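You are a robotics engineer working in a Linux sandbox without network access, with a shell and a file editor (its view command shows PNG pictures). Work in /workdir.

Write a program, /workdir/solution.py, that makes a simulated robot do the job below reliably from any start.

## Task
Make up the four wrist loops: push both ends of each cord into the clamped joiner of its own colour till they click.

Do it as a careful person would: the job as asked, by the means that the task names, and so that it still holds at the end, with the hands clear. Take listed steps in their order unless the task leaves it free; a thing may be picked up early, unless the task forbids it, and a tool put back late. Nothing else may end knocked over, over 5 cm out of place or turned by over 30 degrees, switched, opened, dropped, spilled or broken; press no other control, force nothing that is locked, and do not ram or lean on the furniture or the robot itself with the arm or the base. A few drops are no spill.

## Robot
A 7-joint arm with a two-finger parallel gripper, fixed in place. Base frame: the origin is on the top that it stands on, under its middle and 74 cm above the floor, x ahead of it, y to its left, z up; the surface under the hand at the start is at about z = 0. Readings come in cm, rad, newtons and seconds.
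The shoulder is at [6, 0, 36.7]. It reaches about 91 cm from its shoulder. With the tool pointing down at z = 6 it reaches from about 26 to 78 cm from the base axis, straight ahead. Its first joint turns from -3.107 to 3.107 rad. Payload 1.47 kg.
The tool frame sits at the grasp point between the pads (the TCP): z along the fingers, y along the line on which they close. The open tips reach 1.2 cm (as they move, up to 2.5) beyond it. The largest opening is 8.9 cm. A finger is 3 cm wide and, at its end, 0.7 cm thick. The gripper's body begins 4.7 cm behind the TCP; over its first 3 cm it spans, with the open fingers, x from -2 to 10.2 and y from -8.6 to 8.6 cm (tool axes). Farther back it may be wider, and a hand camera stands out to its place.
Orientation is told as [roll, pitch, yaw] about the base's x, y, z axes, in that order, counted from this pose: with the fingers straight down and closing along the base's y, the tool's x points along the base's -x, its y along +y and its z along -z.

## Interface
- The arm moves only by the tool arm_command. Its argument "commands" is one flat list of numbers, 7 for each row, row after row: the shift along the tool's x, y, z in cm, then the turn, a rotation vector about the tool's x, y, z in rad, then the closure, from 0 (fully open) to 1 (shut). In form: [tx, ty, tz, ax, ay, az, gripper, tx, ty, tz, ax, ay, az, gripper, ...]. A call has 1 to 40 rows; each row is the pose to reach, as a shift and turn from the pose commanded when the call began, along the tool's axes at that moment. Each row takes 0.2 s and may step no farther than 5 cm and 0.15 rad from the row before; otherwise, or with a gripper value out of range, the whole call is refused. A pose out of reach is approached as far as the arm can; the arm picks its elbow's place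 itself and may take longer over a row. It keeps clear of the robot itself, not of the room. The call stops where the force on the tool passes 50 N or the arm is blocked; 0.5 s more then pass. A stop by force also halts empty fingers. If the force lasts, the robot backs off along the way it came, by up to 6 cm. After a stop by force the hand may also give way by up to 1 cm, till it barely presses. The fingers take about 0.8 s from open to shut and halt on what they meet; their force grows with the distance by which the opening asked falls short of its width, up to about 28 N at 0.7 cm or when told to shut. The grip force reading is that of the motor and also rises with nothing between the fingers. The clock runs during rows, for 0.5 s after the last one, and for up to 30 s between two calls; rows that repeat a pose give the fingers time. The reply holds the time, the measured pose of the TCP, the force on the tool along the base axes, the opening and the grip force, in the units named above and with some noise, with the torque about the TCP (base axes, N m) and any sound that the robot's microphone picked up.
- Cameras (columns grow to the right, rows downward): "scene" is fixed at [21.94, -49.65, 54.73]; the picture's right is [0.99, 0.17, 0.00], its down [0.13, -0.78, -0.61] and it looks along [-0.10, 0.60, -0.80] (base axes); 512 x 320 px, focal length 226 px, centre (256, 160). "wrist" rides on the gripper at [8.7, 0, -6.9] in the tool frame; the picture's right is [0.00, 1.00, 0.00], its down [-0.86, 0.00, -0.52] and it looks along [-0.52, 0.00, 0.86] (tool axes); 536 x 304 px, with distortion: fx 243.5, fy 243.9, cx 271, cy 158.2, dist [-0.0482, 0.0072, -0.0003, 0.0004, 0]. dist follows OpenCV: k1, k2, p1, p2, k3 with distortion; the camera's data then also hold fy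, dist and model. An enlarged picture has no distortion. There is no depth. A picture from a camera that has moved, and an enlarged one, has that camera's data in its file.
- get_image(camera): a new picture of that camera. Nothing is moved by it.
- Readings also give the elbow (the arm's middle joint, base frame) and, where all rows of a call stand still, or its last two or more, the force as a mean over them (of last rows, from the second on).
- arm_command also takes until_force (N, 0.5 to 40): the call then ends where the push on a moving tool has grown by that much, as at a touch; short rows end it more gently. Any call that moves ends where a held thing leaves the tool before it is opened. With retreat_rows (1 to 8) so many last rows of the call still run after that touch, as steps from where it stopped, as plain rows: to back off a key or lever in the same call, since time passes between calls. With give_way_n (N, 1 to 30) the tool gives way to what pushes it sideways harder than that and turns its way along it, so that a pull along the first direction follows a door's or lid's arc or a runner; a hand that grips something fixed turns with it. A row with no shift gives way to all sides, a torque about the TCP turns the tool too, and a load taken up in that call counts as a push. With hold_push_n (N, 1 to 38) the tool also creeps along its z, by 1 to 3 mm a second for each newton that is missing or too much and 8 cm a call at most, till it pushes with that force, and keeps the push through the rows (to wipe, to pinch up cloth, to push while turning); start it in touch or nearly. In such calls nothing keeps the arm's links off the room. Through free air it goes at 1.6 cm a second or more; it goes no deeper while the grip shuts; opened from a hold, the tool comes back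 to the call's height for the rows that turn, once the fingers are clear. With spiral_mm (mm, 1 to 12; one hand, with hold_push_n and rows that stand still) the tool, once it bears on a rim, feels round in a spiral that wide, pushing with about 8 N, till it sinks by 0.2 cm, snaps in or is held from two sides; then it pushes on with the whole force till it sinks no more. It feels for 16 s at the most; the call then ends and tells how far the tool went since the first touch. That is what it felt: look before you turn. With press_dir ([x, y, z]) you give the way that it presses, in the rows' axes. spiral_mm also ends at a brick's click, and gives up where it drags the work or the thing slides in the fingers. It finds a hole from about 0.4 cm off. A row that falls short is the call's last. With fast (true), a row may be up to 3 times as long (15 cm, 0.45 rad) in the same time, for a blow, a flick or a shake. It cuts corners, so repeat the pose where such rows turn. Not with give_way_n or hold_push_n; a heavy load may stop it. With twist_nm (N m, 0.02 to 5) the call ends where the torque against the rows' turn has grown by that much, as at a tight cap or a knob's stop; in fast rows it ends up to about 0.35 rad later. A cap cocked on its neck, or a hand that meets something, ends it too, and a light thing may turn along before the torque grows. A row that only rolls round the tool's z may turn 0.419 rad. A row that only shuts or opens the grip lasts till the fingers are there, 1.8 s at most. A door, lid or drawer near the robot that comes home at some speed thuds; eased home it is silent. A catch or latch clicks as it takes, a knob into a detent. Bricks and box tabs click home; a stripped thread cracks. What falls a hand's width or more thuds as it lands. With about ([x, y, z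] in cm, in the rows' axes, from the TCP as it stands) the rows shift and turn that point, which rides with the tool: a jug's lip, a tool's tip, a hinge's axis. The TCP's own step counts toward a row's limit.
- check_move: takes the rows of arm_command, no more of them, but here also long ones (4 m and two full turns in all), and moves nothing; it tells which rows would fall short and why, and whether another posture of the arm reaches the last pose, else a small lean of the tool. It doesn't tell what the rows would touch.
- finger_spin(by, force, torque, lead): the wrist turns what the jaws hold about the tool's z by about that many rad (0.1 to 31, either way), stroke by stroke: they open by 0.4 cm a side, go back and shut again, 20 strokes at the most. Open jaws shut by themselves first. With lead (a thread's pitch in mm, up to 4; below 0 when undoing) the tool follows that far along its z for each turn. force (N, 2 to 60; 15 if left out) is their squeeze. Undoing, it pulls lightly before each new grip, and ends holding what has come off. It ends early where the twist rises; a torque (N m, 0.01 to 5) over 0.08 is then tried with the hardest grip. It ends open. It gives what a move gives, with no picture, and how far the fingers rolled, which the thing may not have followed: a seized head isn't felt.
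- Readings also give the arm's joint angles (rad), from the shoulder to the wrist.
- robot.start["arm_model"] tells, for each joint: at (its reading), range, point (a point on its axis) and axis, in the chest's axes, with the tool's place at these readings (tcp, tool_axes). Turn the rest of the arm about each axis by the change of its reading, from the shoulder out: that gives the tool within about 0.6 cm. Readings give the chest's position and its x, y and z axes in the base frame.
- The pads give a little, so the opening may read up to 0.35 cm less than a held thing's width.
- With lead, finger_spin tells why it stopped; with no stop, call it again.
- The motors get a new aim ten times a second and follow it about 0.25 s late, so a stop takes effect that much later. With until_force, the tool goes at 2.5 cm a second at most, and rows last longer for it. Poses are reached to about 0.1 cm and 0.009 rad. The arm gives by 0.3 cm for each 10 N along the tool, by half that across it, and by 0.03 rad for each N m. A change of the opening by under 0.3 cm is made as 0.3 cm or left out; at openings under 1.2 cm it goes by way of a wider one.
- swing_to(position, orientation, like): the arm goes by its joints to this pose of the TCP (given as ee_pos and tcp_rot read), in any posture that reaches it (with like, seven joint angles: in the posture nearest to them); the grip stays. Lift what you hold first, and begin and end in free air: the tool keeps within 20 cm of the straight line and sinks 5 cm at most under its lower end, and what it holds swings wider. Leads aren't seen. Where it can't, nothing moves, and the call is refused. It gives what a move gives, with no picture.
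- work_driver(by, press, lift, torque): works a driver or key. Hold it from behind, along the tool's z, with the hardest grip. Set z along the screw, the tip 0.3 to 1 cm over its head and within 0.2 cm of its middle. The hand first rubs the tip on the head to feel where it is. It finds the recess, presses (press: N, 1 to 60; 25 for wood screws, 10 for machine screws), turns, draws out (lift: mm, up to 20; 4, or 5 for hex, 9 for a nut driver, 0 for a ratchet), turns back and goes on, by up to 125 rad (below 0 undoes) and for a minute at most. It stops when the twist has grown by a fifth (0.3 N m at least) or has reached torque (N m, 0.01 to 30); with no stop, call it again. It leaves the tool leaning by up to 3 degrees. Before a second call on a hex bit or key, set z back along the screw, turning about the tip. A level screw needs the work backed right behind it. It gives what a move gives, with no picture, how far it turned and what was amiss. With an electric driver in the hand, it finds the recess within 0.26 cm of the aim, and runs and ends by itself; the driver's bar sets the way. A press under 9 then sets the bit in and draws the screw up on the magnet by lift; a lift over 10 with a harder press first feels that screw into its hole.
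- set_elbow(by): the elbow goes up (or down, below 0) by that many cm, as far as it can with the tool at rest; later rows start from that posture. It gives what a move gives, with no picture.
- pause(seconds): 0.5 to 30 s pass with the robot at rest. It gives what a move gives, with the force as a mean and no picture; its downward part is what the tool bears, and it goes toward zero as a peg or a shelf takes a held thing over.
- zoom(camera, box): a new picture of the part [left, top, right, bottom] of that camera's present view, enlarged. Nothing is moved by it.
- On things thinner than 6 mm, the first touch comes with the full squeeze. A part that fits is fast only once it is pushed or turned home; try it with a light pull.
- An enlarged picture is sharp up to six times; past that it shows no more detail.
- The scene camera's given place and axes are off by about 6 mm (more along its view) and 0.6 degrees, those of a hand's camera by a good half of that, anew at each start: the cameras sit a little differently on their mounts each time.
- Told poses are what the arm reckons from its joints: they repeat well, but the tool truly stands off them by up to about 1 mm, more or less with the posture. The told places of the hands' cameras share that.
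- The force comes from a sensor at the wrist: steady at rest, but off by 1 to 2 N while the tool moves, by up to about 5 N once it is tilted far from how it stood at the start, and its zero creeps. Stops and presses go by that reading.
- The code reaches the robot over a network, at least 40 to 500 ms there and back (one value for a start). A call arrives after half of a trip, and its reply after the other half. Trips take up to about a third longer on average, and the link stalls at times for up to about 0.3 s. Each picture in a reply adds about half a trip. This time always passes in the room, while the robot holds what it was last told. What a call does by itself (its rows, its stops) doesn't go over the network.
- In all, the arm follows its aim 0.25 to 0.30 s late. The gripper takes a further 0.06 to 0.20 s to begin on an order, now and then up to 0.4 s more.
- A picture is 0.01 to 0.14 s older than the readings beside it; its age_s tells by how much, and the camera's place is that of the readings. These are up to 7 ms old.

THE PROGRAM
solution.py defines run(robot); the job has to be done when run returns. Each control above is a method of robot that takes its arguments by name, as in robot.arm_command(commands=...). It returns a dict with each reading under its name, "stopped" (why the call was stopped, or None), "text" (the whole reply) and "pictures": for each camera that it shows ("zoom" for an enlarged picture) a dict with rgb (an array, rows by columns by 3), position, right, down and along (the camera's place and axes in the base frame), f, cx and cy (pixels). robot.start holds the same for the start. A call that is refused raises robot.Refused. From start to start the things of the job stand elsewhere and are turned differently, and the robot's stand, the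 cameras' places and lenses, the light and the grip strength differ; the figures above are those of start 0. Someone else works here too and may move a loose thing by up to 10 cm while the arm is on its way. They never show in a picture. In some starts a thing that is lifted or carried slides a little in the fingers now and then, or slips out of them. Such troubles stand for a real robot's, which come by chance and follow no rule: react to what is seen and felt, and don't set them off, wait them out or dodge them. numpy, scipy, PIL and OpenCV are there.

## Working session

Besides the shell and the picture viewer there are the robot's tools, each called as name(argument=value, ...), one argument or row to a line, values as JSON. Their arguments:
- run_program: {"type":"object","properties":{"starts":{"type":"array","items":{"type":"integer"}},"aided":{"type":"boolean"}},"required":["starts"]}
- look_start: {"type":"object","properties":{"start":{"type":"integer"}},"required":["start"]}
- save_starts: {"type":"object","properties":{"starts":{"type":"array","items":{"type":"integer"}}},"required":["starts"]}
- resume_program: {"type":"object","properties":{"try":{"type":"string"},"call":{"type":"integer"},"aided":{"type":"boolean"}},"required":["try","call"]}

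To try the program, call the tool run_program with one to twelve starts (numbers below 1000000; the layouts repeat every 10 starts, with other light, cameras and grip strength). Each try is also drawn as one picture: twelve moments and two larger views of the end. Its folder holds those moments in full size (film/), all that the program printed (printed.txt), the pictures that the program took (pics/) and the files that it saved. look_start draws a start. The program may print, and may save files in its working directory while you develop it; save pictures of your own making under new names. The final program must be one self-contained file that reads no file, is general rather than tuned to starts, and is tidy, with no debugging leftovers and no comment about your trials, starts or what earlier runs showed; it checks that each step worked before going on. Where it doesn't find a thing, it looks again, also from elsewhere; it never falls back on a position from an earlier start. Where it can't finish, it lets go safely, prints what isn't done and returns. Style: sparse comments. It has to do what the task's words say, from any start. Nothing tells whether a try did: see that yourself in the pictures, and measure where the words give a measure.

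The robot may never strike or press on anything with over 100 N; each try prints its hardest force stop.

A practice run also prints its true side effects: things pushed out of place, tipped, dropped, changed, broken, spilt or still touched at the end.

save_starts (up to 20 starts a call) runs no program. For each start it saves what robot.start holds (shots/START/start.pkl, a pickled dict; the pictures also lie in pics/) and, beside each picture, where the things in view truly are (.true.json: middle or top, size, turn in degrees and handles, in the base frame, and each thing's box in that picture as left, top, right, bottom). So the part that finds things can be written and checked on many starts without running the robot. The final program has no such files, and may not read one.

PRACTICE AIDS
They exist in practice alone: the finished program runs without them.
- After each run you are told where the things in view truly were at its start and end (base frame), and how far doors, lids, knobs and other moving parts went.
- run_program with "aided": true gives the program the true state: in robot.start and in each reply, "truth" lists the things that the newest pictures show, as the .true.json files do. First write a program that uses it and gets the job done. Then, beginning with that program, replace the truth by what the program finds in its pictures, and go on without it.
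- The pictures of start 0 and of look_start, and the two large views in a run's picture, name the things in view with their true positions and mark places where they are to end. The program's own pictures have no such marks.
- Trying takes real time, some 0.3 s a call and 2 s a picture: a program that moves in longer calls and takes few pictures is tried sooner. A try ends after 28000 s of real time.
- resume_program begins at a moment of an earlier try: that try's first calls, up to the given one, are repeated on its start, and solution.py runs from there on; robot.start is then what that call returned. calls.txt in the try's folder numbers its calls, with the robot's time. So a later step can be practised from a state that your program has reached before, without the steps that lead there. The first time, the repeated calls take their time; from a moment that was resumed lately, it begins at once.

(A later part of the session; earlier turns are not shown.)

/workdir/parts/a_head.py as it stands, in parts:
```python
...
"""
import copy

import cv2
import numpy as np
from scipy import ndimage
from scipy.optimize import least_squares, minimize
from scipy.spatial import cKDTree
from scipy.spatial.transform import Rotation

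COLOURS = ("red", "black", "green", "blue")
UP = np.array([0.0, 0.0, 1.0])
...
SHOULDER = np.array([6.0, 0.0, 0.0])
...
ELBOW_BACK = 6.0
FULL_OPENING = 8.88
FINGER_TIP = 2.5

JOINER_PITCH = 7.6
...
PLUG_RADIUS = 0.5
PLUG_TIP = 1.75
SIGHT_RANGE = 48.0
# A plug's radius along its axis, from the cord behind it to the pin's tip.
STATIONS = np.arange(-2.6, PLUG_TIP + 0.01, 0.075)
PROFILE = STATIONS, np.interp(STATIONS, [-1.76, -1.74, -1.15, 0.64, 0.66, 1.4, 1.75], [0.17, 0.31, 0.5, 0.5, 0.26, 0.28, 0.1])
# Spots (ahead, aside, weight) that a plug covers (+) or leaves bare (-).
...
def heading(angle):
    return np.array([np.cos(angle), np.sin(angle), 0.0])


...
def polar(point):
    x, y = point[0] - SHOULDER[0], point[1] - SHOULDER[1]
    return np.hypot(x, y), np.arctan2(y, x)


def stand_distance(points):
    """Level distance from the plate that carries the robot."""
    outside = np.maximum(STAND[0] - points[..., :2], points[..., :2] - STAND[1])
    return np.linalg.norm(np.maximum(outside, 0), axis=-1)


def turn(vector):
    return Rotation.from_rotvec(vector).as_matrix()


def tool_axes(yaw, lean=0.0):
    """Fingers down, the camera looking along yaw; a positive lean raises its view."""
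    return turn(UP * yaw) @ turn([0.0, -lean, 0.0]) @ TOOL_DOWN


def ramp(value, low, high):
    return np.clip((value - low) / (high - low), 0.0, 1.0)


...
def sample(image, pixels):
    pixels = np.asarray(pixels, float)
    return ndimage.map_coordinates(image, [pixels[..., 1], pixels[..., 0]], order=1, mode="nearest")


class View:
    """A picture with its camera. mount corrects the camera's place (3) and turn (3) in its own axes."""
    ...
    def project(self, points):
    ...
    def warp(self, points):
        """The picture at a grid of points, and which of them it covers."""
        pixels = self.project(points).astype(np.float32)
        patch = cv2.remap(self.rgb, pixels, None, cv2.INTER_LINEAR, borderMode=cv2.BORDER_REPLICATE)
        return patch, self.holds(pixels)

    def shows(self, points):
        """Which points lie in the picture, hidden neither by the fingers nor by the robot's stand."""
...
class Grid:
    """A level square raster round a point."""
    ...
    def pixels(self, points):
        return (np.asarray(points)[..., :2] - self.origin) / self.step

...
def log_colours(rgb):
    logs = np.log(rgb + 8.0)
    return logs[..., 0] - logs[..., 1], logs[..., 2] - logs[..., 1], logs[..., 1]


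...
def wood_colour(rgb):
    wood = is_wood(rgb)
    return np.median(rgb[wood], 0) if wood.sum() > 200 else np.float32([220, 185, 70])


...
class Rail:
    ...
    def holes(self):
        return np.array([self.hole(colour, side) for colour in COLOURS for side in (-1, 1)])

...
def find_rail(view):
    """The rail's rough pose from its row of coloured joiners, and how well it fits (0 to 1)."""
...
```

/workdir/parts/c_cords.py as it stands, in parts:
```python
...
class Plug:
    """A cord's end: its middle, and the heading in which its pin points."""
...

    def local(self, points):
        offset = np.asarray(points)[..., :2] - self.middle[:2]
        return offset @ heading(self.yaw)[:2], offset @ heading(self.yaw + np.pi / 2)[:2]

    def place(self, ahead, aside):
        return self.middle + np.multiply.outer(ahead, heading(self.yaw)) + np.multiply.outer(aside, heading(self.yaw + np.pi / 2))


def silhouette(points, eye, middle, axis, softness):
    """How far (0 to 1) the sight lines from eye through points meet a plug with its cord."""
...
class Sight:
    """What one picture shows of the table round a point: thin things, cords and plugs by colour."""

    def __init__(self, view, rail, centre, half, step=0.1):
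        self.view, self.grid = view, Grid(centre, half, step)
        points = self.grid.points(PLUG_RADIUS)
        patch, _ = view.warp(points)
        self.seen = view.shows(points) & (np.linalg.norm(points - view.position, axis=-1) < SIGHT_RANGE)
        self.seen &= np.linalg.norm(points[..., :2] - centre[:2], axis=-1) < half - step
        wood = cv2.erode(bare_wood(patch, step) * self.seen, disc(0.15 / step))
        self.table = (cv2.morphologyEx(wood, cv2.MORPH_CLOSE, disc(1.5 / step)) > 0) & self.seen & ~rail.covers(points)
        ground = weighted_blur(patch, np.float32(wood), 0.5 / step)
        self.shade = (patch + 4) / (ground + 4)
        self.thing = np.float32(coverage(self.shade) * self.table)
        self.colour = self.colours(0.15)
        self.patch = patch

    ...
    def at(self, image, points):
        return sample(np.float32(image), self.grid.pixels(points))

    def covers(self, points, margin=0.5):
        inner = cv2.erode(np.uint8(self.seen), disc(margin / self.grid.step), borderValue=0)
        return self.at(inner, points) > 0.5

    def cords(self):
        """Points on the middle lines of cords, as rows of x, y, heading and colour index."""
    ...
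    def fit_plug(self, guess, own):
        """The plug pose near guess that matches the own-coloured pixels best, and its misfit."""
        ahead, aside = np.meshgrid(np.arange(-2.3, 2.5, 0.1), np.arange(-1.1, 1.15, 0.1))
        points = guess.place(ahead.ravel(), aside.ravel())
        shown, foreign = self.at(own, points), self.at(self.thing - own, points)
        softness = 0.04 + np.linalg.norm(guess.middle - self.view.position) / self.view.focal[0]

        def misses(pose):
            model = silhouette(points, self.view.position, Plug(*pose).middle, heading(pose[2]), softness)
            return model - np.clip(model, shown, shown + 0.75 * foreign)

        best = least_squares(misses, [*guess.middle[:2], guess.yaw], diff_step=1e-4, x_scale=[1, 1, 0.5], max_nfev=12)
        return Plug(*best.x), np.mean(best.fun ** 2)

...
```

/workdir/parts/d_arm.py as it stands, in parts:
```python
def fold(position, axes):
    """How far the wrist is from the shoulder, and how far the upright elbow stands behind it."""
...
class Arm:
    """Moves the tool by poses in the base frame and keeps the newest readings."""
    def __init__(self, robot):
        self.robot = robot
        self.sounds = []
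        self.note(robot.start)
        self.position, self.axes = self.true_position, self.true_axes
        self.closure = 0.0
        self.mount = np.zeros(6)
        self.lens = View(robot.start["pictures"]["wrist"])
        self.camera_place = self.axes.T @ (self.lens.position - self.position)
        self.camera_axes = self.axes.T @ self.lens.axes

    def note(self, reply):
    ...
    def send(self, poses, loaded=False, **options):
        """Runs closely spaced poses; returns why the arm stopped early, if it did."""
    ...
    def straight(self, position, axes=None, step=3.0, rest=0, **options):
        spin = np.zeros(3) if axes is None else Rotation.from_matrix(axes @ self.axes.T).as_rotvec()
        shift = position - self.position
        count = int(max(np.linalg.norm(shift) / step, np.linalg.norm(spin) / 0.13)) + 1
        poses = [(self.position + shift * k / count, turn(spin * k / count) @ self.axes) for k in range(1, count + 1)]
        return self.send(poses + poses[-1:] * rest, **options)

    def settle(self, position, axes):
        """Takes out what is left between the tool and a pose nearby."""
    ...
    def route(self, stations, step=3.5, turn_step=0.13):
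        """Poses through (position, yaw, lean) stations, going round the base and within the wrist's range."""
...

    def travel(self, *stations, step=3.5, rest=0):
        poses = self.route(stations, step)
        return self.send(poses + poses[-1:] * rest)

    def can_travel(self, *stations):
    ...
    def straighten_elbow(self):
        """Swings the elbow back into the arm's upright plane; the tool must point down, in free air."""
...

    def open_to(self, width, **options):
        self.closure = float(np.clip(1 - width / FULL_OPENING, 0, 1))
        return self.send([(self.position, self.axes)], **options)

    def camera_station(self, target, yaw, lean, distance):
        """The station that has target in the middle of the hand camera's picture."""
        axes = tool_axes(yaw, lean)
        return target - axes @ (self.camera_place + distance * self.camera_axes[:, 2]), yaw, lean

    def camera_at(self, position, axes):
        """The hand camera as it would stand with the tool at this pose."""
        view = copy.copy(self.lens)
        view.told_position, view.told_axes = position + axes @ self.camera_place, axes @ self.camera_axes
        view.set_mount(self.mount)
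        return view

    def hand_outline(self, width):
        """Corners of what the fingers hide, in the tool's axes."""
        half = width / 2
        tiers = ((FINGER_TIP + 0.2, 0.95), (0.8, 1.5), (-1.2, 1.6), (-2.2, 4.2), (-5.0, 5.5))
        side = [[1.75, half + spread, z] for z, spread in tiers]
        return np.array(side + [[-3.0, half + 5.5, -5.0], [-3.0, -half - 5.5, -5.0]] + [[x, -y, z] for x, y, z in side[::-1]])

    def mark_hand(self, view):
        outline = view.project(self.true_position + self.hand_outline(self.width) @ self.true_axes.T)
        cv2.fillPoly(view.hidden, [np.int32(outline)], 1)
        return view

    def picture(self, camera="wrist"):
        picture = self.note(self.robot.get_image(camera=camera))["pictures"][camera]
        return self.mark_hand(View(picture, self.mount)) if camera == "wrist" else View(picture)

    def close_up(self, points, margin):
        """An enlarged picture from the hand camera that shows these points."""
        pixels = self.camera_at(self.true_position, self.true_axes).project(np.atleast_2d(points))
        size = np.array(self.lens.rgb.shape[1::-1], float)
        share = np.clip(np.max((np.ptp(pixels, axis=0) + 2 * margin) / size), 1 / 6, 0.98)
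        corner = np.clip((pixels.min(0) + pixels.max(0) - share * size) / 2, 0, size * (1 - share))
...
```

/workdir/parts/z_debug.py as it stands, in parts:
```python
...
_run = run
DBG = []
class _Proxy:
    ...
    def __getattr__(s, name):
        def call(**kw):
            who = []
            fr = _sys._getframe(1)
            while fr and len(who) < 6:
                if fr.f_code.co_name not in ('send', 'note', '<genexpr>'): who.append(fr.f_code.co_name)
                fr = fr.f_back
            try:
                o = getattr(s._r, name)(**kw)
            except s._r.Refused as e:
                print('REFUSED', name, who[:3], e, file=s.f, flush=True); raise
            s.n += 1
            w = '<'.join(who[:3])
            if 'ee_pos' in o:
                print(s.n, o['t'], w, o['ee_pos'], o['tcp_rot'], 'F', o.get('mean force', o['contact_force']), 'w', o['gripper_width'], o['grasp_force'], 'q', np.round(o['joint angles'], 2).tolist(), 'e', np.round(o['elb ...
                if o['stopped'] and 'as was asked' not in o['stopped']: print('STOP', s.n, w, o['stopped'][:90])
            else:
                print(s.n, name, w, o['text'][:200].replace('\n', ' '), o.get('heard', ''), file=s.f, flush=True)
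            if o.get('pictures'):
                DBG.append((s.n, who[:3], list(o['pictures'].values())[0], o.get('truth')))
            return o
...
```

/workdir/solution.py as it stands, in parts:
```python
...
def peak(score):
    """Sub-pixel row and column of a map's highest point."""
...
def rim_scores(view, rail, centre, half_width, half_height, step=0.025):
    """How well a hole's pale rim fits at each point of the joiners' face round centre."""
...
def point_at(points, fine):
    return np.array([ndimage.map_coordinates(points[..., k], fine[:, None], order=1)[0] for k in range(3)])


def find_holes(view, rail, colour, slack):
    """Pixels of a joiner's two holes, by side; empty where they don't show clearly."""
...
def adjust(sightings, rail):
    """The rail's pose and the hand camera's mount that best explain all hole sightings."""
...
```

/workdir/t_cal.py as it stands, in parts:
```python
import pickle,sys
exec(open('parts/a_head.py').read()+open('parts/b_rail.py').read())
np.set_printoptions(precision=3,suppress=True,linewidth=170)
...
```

View /workdir/pics/m.png

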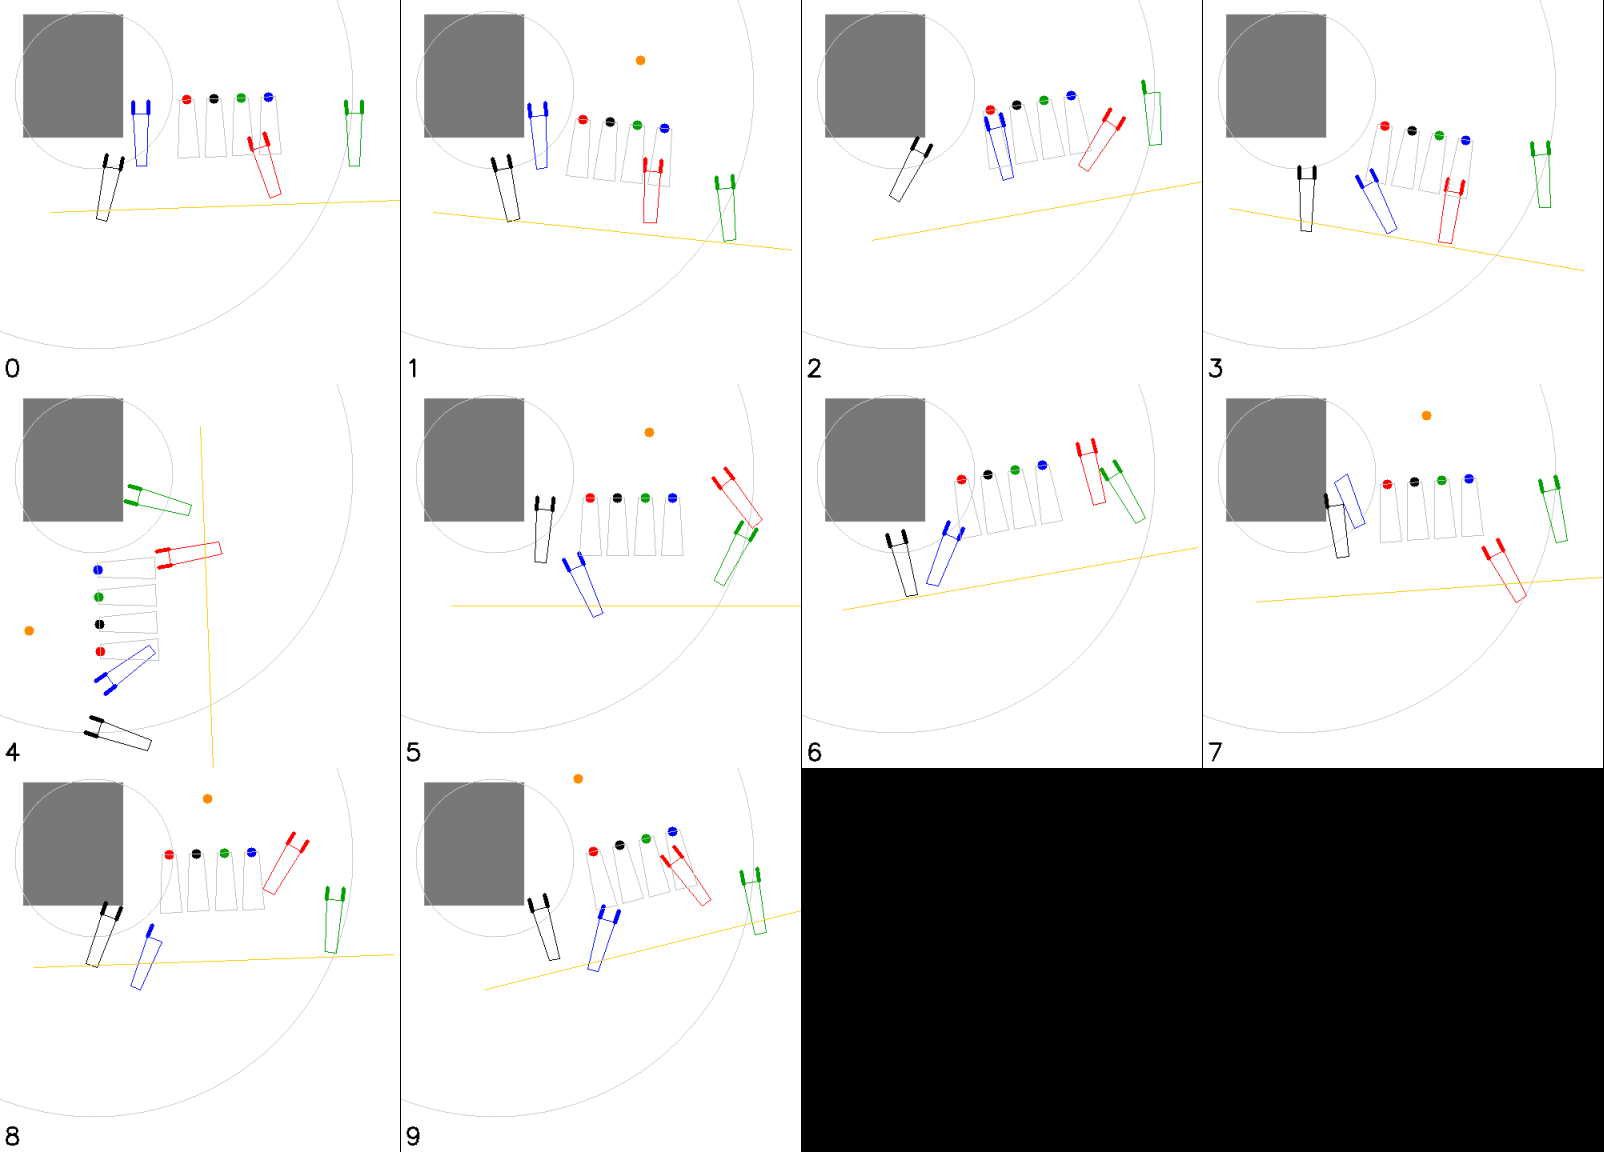

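```bash
cd /workdir && for r in 008 009; do echo == $r; sed -n '/def run/,$p' runs/${r}_start0/solution.py | head -40; cut -c1-150 runs/${r}_start0/printed.txt | head -36; done
```

```text
== 008
def run(robot):
    a=Arm(robot); a.g=1
    Y=np.radians(92.5); n=np.array([np.cos(Y),np.sin(Y),0]); R=tool(Y)
    H=np.array([29.98,-2.7,5.1])
    a.go(H-n*3.6,R)
    o=a.go(H-n*3.0,hold=2)
    for k in range(16):
        F=np.array(o['mean force']); lat=F-n*(F@n)
        e=Rot.from_matrix(R@rot(o['tcp_rot']).T).as_rotvec()
        o=a.go(a.p+n*.13+lat*0.03,Rot.from_rotvec(e*.7).as_matrix()@a.R,hold=2)
        if 'heard' in o or np.linalg.norm(o['contact_force'])>40: print(o['heard']);break
    a.pic([235,220,305,270])
    for k in range(3): a.go(a.p-n*.35,hold=2)
go [30.14 -6.3   5.1 ] [30.11, -6.33, 5.05] [-0.002, -0.002, 1.613] F [0.0, 0.1, -0.1] w 0.99 28.0 None 9.9 []
go [30.11 -5.7   5.1 ] [30.12, -5.77, 5.06] [-0.002, -0.002, 1.614] F [0.4, -0.4, -0.2] w 0.99 28.1 None 11.2 ['mean force: [0.25, -0.25, -0.33]']
go [30.11 -5.57  5.09] [30.12, -5.7, 5.08] [0.007, 0.002, 1.614] F [-0.5, -2.3, -0.3] w 0.99 28.1 None 12.6 ['mean force: [-0.38, -2.18, -0.3]']
go [30.09 -5.44  5.08] [30.11, -5.62, 5.08] [-0.002, 0.004, 1.613] F [-0.1, -3.5, -0.2] w 0.99 27.5 None 13.9 ['mean force: [-0.02, -3.45, -0.13]']
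go [30.08 -5.31  5.08] [30.11, -5.57, 5.06] [-0.002, 0.004, 1.613] F [-1.1, -7.3, 1.7] w 0.99 28.3 None 15.2 ['mean force: [-1.14, -7.3, 1.76]']
go [30.03 -5.18  5.13] [30.09, -5.42, 5.1] [0.0, 0.002, 1.611] F [-0.3, -5.0, -2.4] w 0.99 28.2 None 16.6 ['mean force: [-0.49, -5.63, -1.7]']
go [30.   -5.05  5.08] [30.11, -5.39, 5.08] [0.002, -0.002, 1.616] F [-1.0, -7.1, 1.0] w 0.99 27.8 None 17.9 ['mean force: [-0.95, -7.1, 0.96]']
go [29.96 -4.92  5.11] [30.12, -5.33, 5.11] [0.0, 0.002, 1.614] F [0.8, -8.0, -3.7] w 0.99 27.2 None 19.3 ['mean force: [0.78, -8.06, -3.82]']
go [29.97 -4.79  4.99] [30.12, -5.29, 5.1] [0.0, 0.002, 1.613] F [0.3, -11.0, -1.3] w 0.99 27.6 None 20.6 ['mean force: [0.18, -11.07, -1.25]']
go [29.95 -4.66  4.96] [30.09, -5.24, 5.06] [0.002, 0.002, 1.613] F [-2.2, -14.2, 3.2] w 0.99 27.9 None 21.9 ['mean force: [-2.14, -14.28, 3.28]']
go [29.87 -4.54  5.05] [30.08, -5.2, 5.09] [0.0, 0.007, 1.609] F [-0.3, -16.5, -1.5] w 0.99 27.6 None 23.3 ['mean force: [-0.45, -16.52, -1.51]']
go [29.82 -4.41  5.01] [30.11, -5.14, 5.1] [0.0, 0.005, 1.616] F [0.2, -18.3, -4.7] w 0.99 28.1 None 24.6 ['mean force: [0.22, -18.37, -4.64]']
go [29.8  -4.28  4.87] [30.05, -4.84, 5.06] [-0.007, -0.011, 1.618] F [-0.4, -13.7, 5.2] w 0.99 27.7 None 26.0 ['mean force: [-0.23, -13.92, 5.0]', 'h
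snap
go [29.82 -4.63  4.87] [30.07, -4.85, 5.04] [-0.007, -0.018, 1.623] F [1.0, -3.9, 5.3] w 0.99 28.0 None 27.7 ['mean force: [1.03, -4.52, 5.0]']
go [29.83 -4.98  4.87] [30.07, -4.87, 5.02] [-0.011, -0.023, 1.628] F [3.0, 4.1, 7.3] w 0.99 27.9 None 29.0 ['mean force: [3.02, 4.14, 7.29]']
go [29.85 -5.33  4.87] [30.07, -4.88, 5.01] [-0.01, -0.028, 1.632] F [3.4, 11.3, 10.1] w 0.99 28.1 None 30.3 ['mean force: [3.53, 11.31, 10.14]']
== 009
def run(robot):
    a=Arm(robot); a.g=1
    Y=np.radians(92.5); n=np.array([np.cos(Y),np.sin(Y),0]); R=tool(Y)
    H=np.array([30.2,-2.7,5.3])
    a.go(H-n*3.6,R)
    o=a.go(H-n*3.2,hold=2)
    o=a.go(hold=3,hold_push_n=24,spiral_mm=4,press_dir=[-1,0,0]); print(o['text'])
    a.pic([235,220,305,270]); a.pause()
go [30.36 -6.3   5.3 ] [30.34, -6.31, 5.21] [0.0, -0.002, 1.614] F [0.0, 0.6, -0.4] w 0.99 28.0 None 9.9 []
go [30.34 -5.9   5.3 ] [30.3, -5.92, 5.23] [-0.002, -0.002, 1.614] F [0.0, 0.1, -0.3] w 0.99 28.1 None 11.2 ['mean force: [0.01, 0.09, -0.32]']
go [30.34 -5.9   5.3 ] [30.11, -4.37, 5.16] [0.021, 0.128, 1.616] F [0.1, -0.4, -0.8] w 0.99 28.1 stopped in row 4: it sank and bears again, or is hel
t: 16.6
ee_pos: [30.11, -4.37, 5.16]
tcp_rot: [0.021, 0.128, 1.616]
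contact_force: [0.1, -0.4, -0.8]
mean force: [-0.89, -11.69, 0.06]
moment: [-0.04, 0.0, 0.0]
gripper_width: 0.99
grasp_force: 28.1
joint angles: [0.513, 0.243, -0.62, 2.988, -0.271, -0.042, 1.703]
elbow: [17.19, 2.81, 64.1]
joints allow a turn about the tool's z of: [2.443, -5.585]
the tool went since the first touch: [-0.19, 1.41, -0.08]
chest position: [0.0, -0.01, 36.69]
chest axes: [[1.0, 0.0001, 0.0], [-0.0001, 1.0, 0.0], [0.0, 0.0, 1.0]]
heard: snap
stopped in row 4: it sank and bears again, or is held from two sides; the commanded pose is now the measured one
pause [30.11, -4.37, 5.16] [0.021, 0.128, 1.616] F [0.0, -0.4, -0.1] w 0.99 27.5 None 18.1 ['mean force: [-0.09, -0.36, 0.09]']
```

```bash
cd /workdir && python3 - <<'E'
s=open('parts/a_head.py').read()
s=s.replace("from scipy.optimize import least_squares, minimize\n","from scipy.optimize import least_squares\nfrom scipy.sparse.csgraph import dijkstra\n").replace("import copy\n","import copy\nimport itertools\n")
s=s.replace("FINGER_TIP = 2.5\n","FINGER_TIP = 2.52\nTRAVEL_HEIGHT = 9.5\nHOVER_HEIGHT = 12.0\n")
s=s.replace("PLUG_TIP = 1.75\n","PLUG_TIP = 1.75\nPIN_LENGTH = 1.1\nCORD_LENGTH = 32.0\nGRIP_BACK = 1.1\n")
s=s.replace('''    def local(self, points):
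        """Distance along the rail''','''    def place(self, along, out, z=0.0):
        return (self.middle + self.along * along - self.inward * out) * [1, 1, 0] + UP * z

    def local(self, points):
        """Distance along the rail''')
open('parts/a_head.py','w').write(s)

s=open('parts/c_cords.py').read()
s+='''

def held_plug(view, middle, axis):
    """The middle and axis of the plug between the fingers, from a guess at them, and the misfit."""
    aside = np.cross(UP, axis)
    ahead, across = np.meshgrid(np.arange(-2.4, 2.8, 0.04), np.arange(-0.4, 0.41, 0.04))
    points = middle + ahead[..., None] * axis + across[..., None] * aside
    warm, cool, _ = log_colours(view.warp(points)[0])
    wood_warm, wood_cool, _ = log_colours(wood_colour(view.rgb))
    shown = ramp(np.hypot(warm - wood_warm, cool - wood_cool), 0.25, 0.6).ravel()

    def pose(change):
        return middle + change[0] * axis + change[1] * aside, axis * np.cos(change[2]) + UP * np.sin(change[2])

    def misses(change):
        return silhouette(points.reshape(-1, 3), view.position, *pose(change), 0.05) - shown

    start = min(([shift, 0.0, pitch] for shift in np.arange(-0.8, 0.81, 0.2) for pitch in (-0.2, 0.0, 0.2)),
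                key=lambda change: np.sum(misses(change) ** 2))
    best = least_squares(lambda change: misses(change - 1), np.add(start, 1), diff_step=1e-2, max_nfev=15)
    return *pose(best.x - 1), np.mean(best.fun ** 2)


def cord_lengths(points, start):
    """The shortest way along a cord's points from the one nearest to start, bridging small gaps."""
    gaps = np.linalg.norm(points[:, None, :2] - points[None, :, :2], axis=-1)
    first = np.linalg.norm(points[:, :2] - start[:2], axis=1)
    return first.min() + dijkstra(np.where(gaps < 1.5, gaps, 0), indices=np.argmin(first))
'''
open('parts/c_cords.py','w').write(s)

s=open('parts/d_arm.py').read()
s=s.replace('''    def travel(self, *stations, step=3.5, rest=0):
        poses = self.route(stations, step)
        return self.send(poses + poses[-1:] * rest)
''','''    def travel(self, *stations, rest=0, **options):
        poses = self.route(stations)
        return self.send(poses + poses[-1:] * rest, **options)
''')
s=s.replace('''    def open_to(self''','''    def raise_elbow(self):
        if abs(self.joints[2]) > 0.3:
            self.note(self.robot.set_elbow(by=15))
            self.position, self.axes = self.true_position, self.true_axes

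    def rise(self, height=TRAVEL_HEIGHT, **options):
        if self.position[2] < height - 0.3:
            return self.straight(self.position * [1, 1, 0] + UP * height, step=2.0, **options)

    def touch_down(self, height):
        """Lowers the fingertips lightly on to the table, which they should meet at this height."""
        self.straight(self.position * [1, 1, 0] + UP * (height - 0.3), step=0.12, rest=1, until_force=3)
        return self.true_position[2]

    def open_to(self''')
open('parts/d_arm.py','w').write(s)
E
cat > parts/e_job.py <<'E'


class Trouble(Exception):
    """The job cannot go on."""


def patch_of(centre, radius):
    return np.array([centre + radius * share * heading(angle)
                     for angle in np.arange(8) * np.pi / 4 for share in (0.4, 0.7, 1.0)]) * [1, 1, 0]


class Job:
    def __init__(self, robot):
        self.robot = robot
        self.arm = Arm(robot)
        self.rail = None
        self.seated = {colour: [] for colour in COLOURS}
        self.plugs = {colour: [] for colour in COLOURS}
        self.points = np.zeros((0, 4))
        self.failures = dict.fromkeys(COLOURS, 0)
        self.chance = np.random.default_rng(0)

    def has_room(self, position, axes):
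        """Whether the hand keeps off the card behind the rail and whatever stands beyond the work."""
        hand = position + np.array([[0, 0, 0], [11, 0, -7], [0, 7, -6], [0, -7, -6], [0, 0, -24.7]]) @ axes.T
        along, out = self.rail.local(hand)
        by_card = (abs(along) < 32) & (hand[:, 2] < 23)
        return np.all(out > np.where(by_card, -7, -13)) and polar(hand[1])[0] < 82

    def suits(self, station):
        """Whether a station seems within the arm's range."""
        position, yaw, lean = station
        axes = tool_axes(yaw, lean)
        span, back = fold(position, axes)
        twist = (yaw - polar(position)[1]) % (2 * np.pi)
        return (0.25 < twist < 2 * np.pi - 0.25 and span < 64.3 and back < ELBOW_BACK + 1
                and polar(position)[0] > 18 and stand_distance(position) > 6 and self.has_room(position, axes))

    def rest_station(self):
        radius, bearing = polar(self.rail.place(0, 16))
        return SHOULDER + heading(bearing) * np.clip(radius, 38, 55) + UP * 20, self.rail.yaw, 0.0

    def way_to(self, *stations):
        """Stations that lead to these ones with room all the way, or None."""
        for way in (stations, (self.rest_station(), *stations)):
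            if all(self.has_room(*pose) for pose in self.arm.route(way)[2:]) and self.arm.can_travel(*way):
                return way

    def go(self, station, *further):
        """Goes to a station, provided that the further ones can be reached from it."""
        self.arm.rise()
        way = self.way_to(station, *further)
        if way is None:
            return False
        stopped = self.arm.travel(*way[:len(way) - len(further)], rest=1)
        self.arm.raise_elbow()
        return not stopped

    def locate_rail(self):
        arm = self.arm
        found = [find_rail(View(picture)) for picture in self.robot.start["pictures"].values()]
        self.rail, fit = max(found, key=lambda result: result[1])
        radius, bearing = polar(arm.position)
        height = UP * max(arm.position[2], 26)
        radius = np.clip(radius, 38, 55)
        for swing in (-0.5, 0.0, -1.0, -1.5, 0.4):
            if fit > 0.35:
                break
            arm.travel((SHOULDER + heading(swing) * radius + height, None, 0.0), rest=1)
            self.rail, fit = max((find_rail(arm.picture(camera)) for camera in ("scene", "wrist")), key=lambda r: r[1])
        if fit <= 0.35:
            raise Trouble("the joiners were not found")
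        front = SHOULDER + heading(polar(self.rail.place(0, 16))[1]) * radius + height
        arm.travel((front, None, 0.0), (front, self.rail.yaw, 0.0))
        arm.straighten_elbow()
        arm.travel(arm.camera_station(self.rail.middle - 2 * self.rail.inward, self.rail.yaw, 0.0, 32), rest=1)
        closer, closer_fit = find_rail(arm.picture())
        if closer_fit > 0.3:
            self.rail = closer

    def measure_rail(self):
        """Sights the holes from several sides, to place them and the hand camera exactly."""
        arm, sightings = self.arm, []
        views = [(0, 0.6, 0.35, 20), (-1, -0.6, 0.35, 19), (-1, 0.0, 0.1, 18), (1, 0.0, 0.6, 16), (1, 0.6, 0.2, 19),
                 (1, -0.6, 0.35, 19), (0, 0.0, 0.4, 17), (0, -0.5, 0.2, 18), (-1, 0.3, 0.5, 18), (1, 0.0, 0.1, 18)]
        for count, (slot, swing, lean, distance) in enumerate(views, 1):
            rail = self.rail
            target = rail.middle + rail.along * slot * JOINER_PITCH
            if not self.go(arm.camera_station(target, rail.yaw + swing, lean, distance)):
                continue
            colours = COLOURS[slot + 1:slot + 3]
            view = arm.close_up([rail.hole(colour, side) for colour in colours for side in (-1, 1)], 25)
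            sightings += [(view, colour, side, pixel) for colour in colours
                          for side, pixel in find_holes(view, rail, colour, 1.2).items()]
            if count >= 6 and len(sightings) >= 16:
                rail, mount, error = adjust(sightings, rail)
                if error < 0.05:
                    self.rail, arm.mount = rail, mount
                    return
        raise Trouble("the joiners' holes could not be measured")

    def lookouts(self, spots):
        """Stations for seeing these spots close and from above, the best first."""
        arm, rated = self.arm, []
        target = spots.mean(0)
        outward = heading(polar(target)[1])
        hidden = arm.hand_mask()
        for swing, lean, distance, shift in itertools.product(
                (0, 0.5, -0.5, 1, -1, 1.6, -1.6, 2.2, -2.2), (-0.45, -0.22, 0), (18, 22, 26, 31), (0, 5, 10, 15, -6, -12)):
            station = arm.camera_station(target + outward * shift, self.rail.yaw + swing, lean, distance)
            if station[0][2] < TRAVEL_HEIGHT or polar(station[0])[0] < 23 or not self.suits(station):
                continue
            camera = arm.camera_at(station[0], tool_axes(*station[1:]))
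            camera.hidden = hidden
            rays = spots - camera.position
            coarseness = np.mean(rays @ camera.axes[:, 2] * np.linalg.norm(rays, axis=1)) / camera.position[2]
            rated.append((10 * (1 - camera.shows(spots).mean()) + coarseness / 10 + 0.3 * abs(swing), station))
        return [station for _, station in sorted(rated, key=lambda pair: pair[0])]

    def look_at(self, spots):
        if any(self.go(station) for station in self.lookouts(spots)[:8]):
            centre = spots.mean(0)
            self.remember(Sight(self.arm.close_up(spots, 25), self.rail, centre, 28))

    def remember(self, sight):
        self.points = np.vstack([self.points[~sight.covers(self.points, 1.0)], sight.cords()])
        for colour in COLOURS:
            loose = 2 - len(self.seated[colour])
            found = sight.plugs(colour) if loose else []
            kept = [plug for plug in self.plugs[colour] if not sight.covers(plug.middle[None], 3.2)[0]
                    and all(np.linalg.norm(plug.middle - other.middle) > 1.5 for other in found)]
            self.plugs[colour] = (found + kept)[:loose]

    def cord(self, colour):
        return self.points[self.points[:, 3] == COLOURS.index(colour)]

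    def forget(self, colour):
        self.points = self.points[self.points[:, 3] != COLOURS.index(colour)]
        self.plugs[colour] = []

    def knows(self, colour):
        return len(self.plugs[colour]) + len(self.seated[colour]) == 2

    def survey(self, colours, near):
        """Looks the table over, outward from a point, till the ends of these cords are found."""
        targets = [self.rail.place(along, out) for along, out in
                   ((-33, 18), (-22, 8), (-14, 18), (0, 12), (16, 18), (26, 4), (36, 14))]
        for target in sorted(targets, key=lambda point: np.linalg.norm(point - near)):
            if all(self.knows(colour) for colour in colours):
                break
            self.look_at(patch_of(target + self.chance.uniform(-2, 2, 3), 13))

    def find_again(self, colour, near):
        """Looks for a cord that has moved, first where it should lie."""
        self.forget(colour)
        self.look_at(patch_of(near, 13))
        for _ in range(2):
            cord = self.cord(colour)
            if self.knows(colour) or not len(cord):
                break
            away = np.linalg.norm(cord[:, :2] - near[:2], axis=1)
            near = np.append(cord[np.argmax(away), :2], 0)
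            self.look_at(patch_of(near, 10))
        self.survey([colour], near)

    def crowding(self, colour):
        """How much of the other loose cords lies in the way of making this loop."""
        own = self.cord(colour)
        others = np.vstack([self.cord(c) for c in COLOURS if c != colour and len(self.seated[c]) < 2] + [np.zeros((0, 4))])
        if not len(own):
            return 1e3
        slot = self.rail.local(self.rail.joiner(colour))[0]
        along, out = self.rail.local(others)
        start = np.median(self.rail.local(own)[0])
        landing = (abs(along - slot) < 4.5) & (out < 17)
        passing = (along - slot) * (along - start) < 0
        return 3 * landing.sum() + passing.sum() + 0.1 * abs(start - slot)

    def free_width(self, points, middle, yaw, behind=1.6):
        """How far either side of a grip at middle stays clear of these cord points."""
        ahead, aside = Plug(*middle[:2], yaw).local(points)
        near = (abs(ahead) < behind + 0.3) & (abs(aside) > 0.62)
        return np.min(abs(aside[near]), initial=9.0)

    def grip_station(self, plug, height):
        return plug.place(-GRIP_BACK, 0.0) * [1, 1, 0] + UP * height, plug.yaw, 0.0

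    def can_grip(self, plug):
        station = self.grip_station(plug, FINGER_TIP)
        corners = plug.place(np.array([-2.7, -2.7, 0.5, 0.5]), np.array([-1.8, 1.8, -1.8, 1.8]))
        return (self.suits(station) and self.rail.distance(corners).min() > 0.3
                and self.free_width(self.points, station[0], plug.yaw) > 1.5)

    def natural_side(self, colour, plug):
        """The hole that leaves the loop untwisted: the end with the cord on its right goes in on the left."""
        if self.seated[colour]:
            return -self.seated[colour][0]
        return 1 if np.sum(np.clip(plug.local(self.cord(colour))[1], -3, 3)) > 0 else -1

    def grip_plug(self, colour, plug):
        """Takes a plug by its barrel; returns where its middle sits in the tool's axes, or None."""
        arm = self.arm
        sight = Sight(arm.close_up(patch_of(plug.middle, 3.5), 10), self.rail, plug.middle, 7, 0.05)
        found = [other for other in sight.plugs(colour) if np.linalg.norm(other.middle - plug.middle) < 2]
        if not found:
            return None
        plug = min(found, key=lambda other: np.linalg.norm(other.middle - plug.middle))
        position, yaw, _ = self.grip_station(plug, FINGER_TIP + 1.2)
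        free = self.free_width(sight.cords(), position, yaw)
        if free < 1.4 or not self.suits((position, yaw, 0.0)):
            return None
        arm.open_to(np.clip(2 * (free - 1.15), 1.6, 2.4))
        axes = tool_axes(yaw)
        if arm.straight(position + UP * 2, axes) or arm.straight(position, axes, step=1.0, until_force=5):
            return None
        arm.settle(position, axes)
        table = min(arm.touch_down(FINGER_TIP) - FINGER_TIP, 0.15)
        position[2] = table + FINGER_TIP + 0.18
        arm.straight(position, axes, rest=1)
        arm.open_to(0)
        if not 0.85 < arm.width < 1.15:
            arm.open_to(2.2)
            return None
        return arm.true_axes.T @ (plug.middle + UP * table - arm.true_position) * [1, 0, 1]

    def set_down(self, opening=2.2):
        """Lays what the fingers hold on the table under them and lifts the hand away."""
        arm = self.arm
        arm.straight(arm.position * [1, 1, 0] + UP * (FINGER_TIP + 0.35), step=1.0, until_force=4)
        arm.open_to(opening)
        arm.rise()

    def carry(self, colour, side, middle):
        """Brings the held plug round the front of the other loops, to stand before its hole."""
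        arm, rail = self.arm, self.rail
        slot = rail.local(rail.hole(colour, side))[0]
        along, out = rail.local(arm.position)
        way = [(rail.place(slot, 9, TRAVEL_HEIGHT), rail.yaw, 0.0)]
        if not self.seated[colour] and abs(along - slot) > 14:
            way[:0] = [(rail.place(np.clip(along, slot - 22, slot + 22), max(out, 14), TRAVEL_HEIGHT), None, 0.0),
                       (rail.place(slot, 20, TRAVEL_HEIGHT), rail.yaw, 0.0)]
        way.append((rail.place(slot, 8, rail.middle[2] + middle[2]), rail.yaw, 0.0))
        way = [station for station in way[:-1] if polar(station[0])[0] > 23] + way[-1:]
        return not (arm.rise(until_force=8) or arm.travel(*way, rest=1, until_force=8)) and arm.width > 0.85

    def check_grip(self, middle):
        """Where the held plug's tip is in the tool's axes; None if the plug has shifted."""
        arm = self.arm
        expected, ahead = arm.true_position + arm.true_axes @ middle, -arm.true_axes[:, 0]
        view = arm.close_up([expected - 2.6 * ahead, expected + 3 * ahead], 4)
        seen, axis, misfit = held_plug(view, expected, ahead)
        tip = seen + PLUG_TIP * axis
        self.info = (arm.true_axes.T @ (seen - expected), axis[2] - ahead[2], misfit)
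        if misfit > 0.1 or abs(axis[2] - ahead[2]) > 0.12 or abs((seen - expected) @ ahead) > 0.25:
            return None
        return np.array([middle[0] - PLUG_TIP, (tip - arm.true_position) @ arm.true_axes[:, 1], middle[2]])

    def line_up(self, hole, tip):
        """Sets the tip just before the hole as the camera sees it; returns the hole's place."""
        arm, rail = self.arm, self.rail
        axes = tool_axes(rail.yaw)
        if arm.straight(hole - 1.5 * rail.inward - axes @ tip, axes, step=1.0, rest=1, until_force=5):
            return None
        score, points = rim_scores(arm.close_up(hole, 10), rail, hole, 0.3, 0.3)
        self.info = (score.max(), rail.along @ (point_at(points, peak(score)) - hole), point_at(points, peak(score))[2] - hole[2])
        if score.max() > 0.4:
            hole = hole + rail.along * (rail.along @ (point_at(points, peak(score)) - hole))
        position = hole - 0.25 * rail.inward - axes @ tip
        arm.straight(position, axes, step=0.5, rest=1)
        arm.settle(position, axes)
        return hole

    def push_home(self, hole, tip):
        """Pushes in small steps, giving way sideways and keeping the plug level, till it clicks."""
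        arm, inward = self.arm, self.rail.inward
        axes = tool_axes(self.rail.yaw)
        arm.straight(arm.position, rest=2, loaded=True)
        idle, load = arm.force, np.zeros(3)
        arm.sounds.clear()
        for _ in range(30):
            level = turn(0.7 * Rotation.from_matrix(axes @ arm.true_axes.T).as_rotvec())
            give = 0.013 * (load - inward * (load @ inward))
            stopped = arm.straight(arm.position + 0.13 * inward + give, level @ arm.axes, rest=2, loaded=True)
            load = arm.force - idle
            depth = (arm.true_position + arm.true_axes @ tip - hole) @ inward
            if arm.sounds or stopped or depth > PIN_LENGTH + 0.3 or -load @ inward > 36:
                break
        clicked = any(word in sound for sound in arm.sounds for word in ("snap", "click"))
        arm.straight(arm.true_position, arm.true_axes, rest=1, loaded=True)
        return clicked

    def fit_end(self, colour, plug):
        """One try at taking a plug from under the hand into its hole."""
        arm = self.arm
        side = self.natural_side(colour, plug)
        middle = self.grip_plug(colour, plug)
        if middle is None:
            return False
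        tip = self.check_grip(middle) if self.carry(colour, side, middle) else None
        hole = None if tip is None else self.line_up(self.rail.hole(colour, side), tip)
        if hole is not None and self.push_home(hole, tip):
            self.seated[colour].append(side)
            arm.open_to(1.6)
            arm.rise()
            return True
        if self.rail.local(arm.position)[1] < 8:
            arm.straight(arm.position - self.rail.inward * (9 - self.rail.local(arm.position)[1]), step=0.7)
        self.set_down()
        return False

    def pinch_spots(self, colour):
        """Places where the cord lies clear enough to be pinched, the best for dragging first."""
        cord = self.cord(colour)
        if len(cord) < 5:
            return []
        if self.seated[colour]:
            merit = cord_lengths(cord, self.rail.hole(colour, self.seated[colour][0]))
            merit = np.where(np.isfinite(merit), merit, 15.0)
        elif self.plugs[colour]:
            merit = np.min([np.linalg.norm(cord[:, :2] - plug.middle[:2], axis=1) for plug in self.plugs[colour]], 0)
        else:
            merit = np.minimum(stand_distance(cord), 20)
        spots = []
        for point, worth in zip(cord, merit):
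            ahead, aside = Plug(*point[:3]).local(cord)
            near = (abs(ahead) < 1.6) & (abs(aside) < 0.62)
            if (near.sum() < 7 or np.ptp(ahead[near]) < 2.4 or self.rail.distance(point) < 3
                    or any(np.linalg.norm(point[:2] - plug.middle[:2]) < 3.8 for plug in self.plugs[colour])):
                continue
            free = self.free_width(self.points, point, point[2])
            spots.append((worth + 4 * min(free, 2.2) + self.chance.uniform(0, 1 + self.failures[colour]), point, worth))
        return [spot[1:] for spot in sorted(spots, key=lambda spot: -spot[0])]

    def drag_goal(self, colour, point, length):
        """Where to take a pinched point so that the loose ends trail on to free table before the rail."""
        rail = self.rail
        slot = rail.local(rail.joiner(colour))[0]
        along, out = rail.local(point)
        if not self.seated[colour]:
            return rail.place(np.clip(slot + 13 * np.sign(slot - along), -12, 12), 21)
        goals = [rail.place(slot + radius * np.sin(angle), radius * np.cos(angle))
                 for radius in np.arange(10, min(length - 1, 23), 2) for angle in np.arange(-1.2, 1.21, 0.2)]
        goals = [goal for goal in goals if 30 < polar(goal)[0] < 62] or [rail.place(slot, 10)]
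        others = cKDTree(np.vstack([self.points[self.points[:, 3] != COLOURS.index(colour), :2], rail.holes()[:, :2]]))
        return max(goals, key=lambda goal: min(others.query(goal[:2])[0], 8) + 0.3 * min(np.linalg.norm(goal[:2] - point[:2]), 12)
                   + self.chance.uniform(0, 2))

    def drag(self, colour):
        """Pinches the cord and draws it to where its ends can be gripped; returns where it was left."""
        arm = self.arm
        options = [(point, length, (np.append(point[:2], HOVER_HEIGHT), point[2] + flip, lean))
                   for lean in (0.0, 0.3, -0.3) for point, length in self.pinch_spots(colour)[::2] for flip in (0, np.pi)]
        options = [option for option in options if self.suits(option[2])]
        for point, length, (hover, yaw, lean) in options[:30]:
            if self.go((hover, yaw, lean), (np.append(point[:2], FINGER_TIP), yaw, lean)):
                break
        else:
            return None
        if not self.pinch(colour, hover * [1, 1, 0], yaw, lean):
            return hover * [1, 1, 0]
        goal = self.drag_goal(colour, point, length)
        arm.rise(7, until_force=8) or arm.travel((goal + UP * 7, None, 0.0), until_force=8)
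        self.set_down(1.6)
        return (arm.position + hover) / 2 * [1, 1, 0] * 0.5 + goal * 0.5

    def pinch(self, colour, spot, yaw, lean):
        arm = self.arm
        cord = Sight(arm.close_up(patch_of(spot, 3.5), 10), self.rail, spot, 7, 0.05, 0.17).cords()
        cord = cord[cord[:, 3] == COLOURS.index(colour)]
        away = np.linalg.norm(cord[:, :2] - spot[:2], axis=1)
        if np.min(away, initial=9) > 1.5:
            return False
        near = cord[np.linalg.norm(cord[:, :2] - cord[np.argmin(away), :2], axis=1) < 1.3]
        yaw += np.angle(np.mean(np.exp(2j * (near[:, 2] - yaw)))) / 2
        axes = tool_axes(yaw, lean)
        lowest = axes @ [-1.1 * np.sign(axes[2, 0]) * bool(lean), 0, FINGER_TIP]
        position = np.append(near[:, :2].mean(0), 0) - lowest
        arm.open_to(1.8)
        if arm.straight(position + UP * 3, axes) or arm.straight(position + UP, axes, step=1.0, until_force=5):
            return False
        touch = arm.touch_down(position[2])
        arm.straight(position * [1, 1, 0] + UP * (touch + 0.04), axes, rest=1)
        arm.open_to(0)
        if not 0.2 < arm.width < 0.8:
            arm.open_to(1.8)
            return False
        return True

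    def work_on(self, colour):
        """One step towards a loop: fits an end if one can be gripped, or else drags the cord clear."""
        joiner = self.rail.joiner(colour) * [1, 1, 0]
        plugs = [plug for plug in self.plugs[colour] if self.can_grip(plug)]
        plugs.sort(key=lambda plug: self.natural_side(colour, plug) * plug.local(joiner)[1])
        for plug in plugs:
            if self.go(self.grip_station(plug, HOVER_HEIGHT), self.grip_station(plug, FINGER_TIP)):
                others = [other.middle for other in self.plugs[colour] if other is not plug]
                if not self.fit_end(colour, plug):
                    self.failures[colour] += 1
                    others = [self.arm.position]
                if len(self.seated[colour]) < 2:
                    front = joiner - self.rail.inward * 14
                    away = (others or [plug.middle])[0] * [1, 1, 0] - front
                    self.find_again(colour, front + away * min(1, 17 / np.linalg.norm(away)))
                else:
                    self.forget(colour)
                    self.look_at(patch_of(joiner - self.rail.inward * 10, 11))
                return
        self.failures[colour] += 1
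        left = self.drag(colour)
        self.find_again(colour, joiner if left is None else left)

    def make_loops(self):
        self.arm.open_to(1.6)
        self.survey(COLOURS, self.rail.place(-40, 10))
        while True:
            open_loops = [c for c in COLOURS if len(self.seated[c]) < 2 and self.failures[c] < 5]
            if not open_loops:
                return
            self.work_on(min(open_loops, key=lambda c: (not self.seated[c], self.crowding(c))))

    def withdraw(self):
        self.arm.rise()
        if self.rail is not None:
            self.go(self.rest_station())


def run(robot):
    job = Job(robot)
    try:
        job.locate_rail()
        job.measure_rail()
        job.make_loops()
    except (Trouble, robot.Refused) as trouble:
        print("Stopped:", trouble)
    job.withdraw()
    for colour in COLOURS:
        if len(job.seated[colour]) < 2:
            print(f"Not done: the {colour} loop has {len(job.seated[colour])} of its 2 ends in.")
E
python3 - <<'E'
s=open('/workdir/parts/d_arm.py').read()
a=s.index('    def hand_outline'); b=s.index('    def picture')
s=s[:a]+'''    def mark_hand(self, view):
        """Marks what the fingers hide in a view from the hand camera."""
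        half = self.width / 2
        tiers = ((FINGER_TIP + 0.2, 0.95), (0.8, 1.5), (-1.2, 1.6), (-2.2, 4.2), (-5.0, 5.5))
        side = np.array([[1.75, half + spread, z] for z, spread in tiers] + [[-3.0, half + 5.5, -5.0]])
        outline = np.vstack([side, side[::-1] * [1, -1, 1]])
        view.hidden = np.zeros_like(view.hidden)
        cv2.fillPoly(view.hidden, [np.int32(view.project(self.true_position + outline @ self.true_axes.T))], 1)
        return view

    def hand_mask(self):
        return self.mark_hand(self.camera_at(self.true_position, self.true_axes)).hidden

'''+s[b:]
open('/workdir/parts/d_arm.py','w').write(s)
s=open('/workdir/parts/c_cords.py').read()
s=s.replace("half, step=0.1):","half, step=0.1, height=0.35):").replace("points = self.grid.points(PLUG_RADIUS)","points = self.grid.points(height)")
s=s.replace("        points = guess.place(ahead.ravel(), aside.ravel())\n","        points = guess.place(ahead.ravel(), aside.ravel()) - UP * (PLUG_RADIUS - self.height)\n")
s=s.replace("self.view, self.grid = view, Grid(centre, half, step)","self.view, self.grid, self.height = view, Grid(centre, half, step), height")
s=s.replace("        return sample(np.float32(image), self.grid.pixels(points))","        return sample(np.float32(image), self.grid.pixels(points))")
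open('/workdir/parts/c_cords.py','w').write(s)

s=open('/workdir/parts/z_debug.py').read()
a=s.index('def run(robot):')
s=s[:a]+'''_P = [None]
def _fmt(x):
    if isinstance(x, Plug): return 'Plug(%.2f %.2f %.0f)' % (*x.middle[:2], np.degrees(x.yaw) % 360)
    if isinstance(x, (list, tuple)): return '(' + ' '.join(_fmt(y) for y in x) + ')'
    if isinstance(x, float): return '%.3f' % x
    return str(x)
def _spy(cls, name):
    f = getattr(cls, name)
    def g(self, *a, **k):
        self.info = ''; n = _P[0].n
        r = f(self, *a, **k)
        print(f'[{n}-{_P[0].n}]', name, _fmt(a), '->', _fmt(r), _fmt(self.info), flush=True); self.info = ''
        return r
    setattr(cls, name, g)
for _n in 'grip_plug carry check_grip line_up push_home pinch drag drag_goal find_again survey rear_push is_filled'.split():
    if hasattr(Job, _n): _spy(Job, _n)
SIGHTS = []
_sinit = Sight.__init__
def _sight(self, view, rail, *a):
    _sinit(self, view, rail, *a); SIGHTS.append((_P[0].n, a, view.hidden.astype(bool)))
Sight.__init__ = _sight
_jinit = Job.__init__
def _job(self, robot):
    _jinit(self, robot); _P.append(self)
Job.__init__ = _job
_work = Job.work_on
def _work_on(self, colour):
    print('==', colour, 'seated', self.seated[colour], 'plugs', _fmt(self.plugs[colour]), 'pts', len(self.cord(colour)), 't', _P[0].t)
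    _work(self, colour)
Job.work_on = _work_on
def run(robot):
    np.set_printoptions(precision=2, suppress=True, linewidth=170)
    _P[0] = _Proxy(robot); t0 = _tm.time()
    try:
        _run(_P[0])
        print('END t', _P[0].t, 'calls', _P[0].n, 'pics', len(DBG), 'real', round(_tm.time() - t0), 'failures', _P[1].failures)
    finally:
        j = _P[1]
        for d in DBG: d[2]['rgb'] = cv2.imencode('.png', np.asarray(d[2]['rgb']))[1]
        _pk.dump({'pics': DBG, 'sights': [(n, a, np.packbits(h), h.shape) for n, a, h in SIGHTS], 'mount': j.arm.mount, 'rail': j.rail and [*j.rail.middle[:2], j.rail.yaw, j.rail.middle[2]]}, open('dbg.pkl', 'wb'))
'''
s=s.replace("            if 'ee_pos' in o:\n","            if 'ee_pos' in o:\n                s.t = o['t']\n").replace("list(o['pictures'].values())[0],","dict(list(o['pictures'].values())[0]),")
open('/workdir/parts/z_debug.py','w').write(s)
E
cat > build.sh <<'E'
cd /workdir; cat parts/[a-e]_*.py $1 parts/z_debug.py > solution.py; python3 -c "import ast;ast.parse(open('solution.py').read())"
E
sh build.sh; df -h /workdir | tail -1
```

```text
/dev/vda        252G  1.6G   80G   2% /
```

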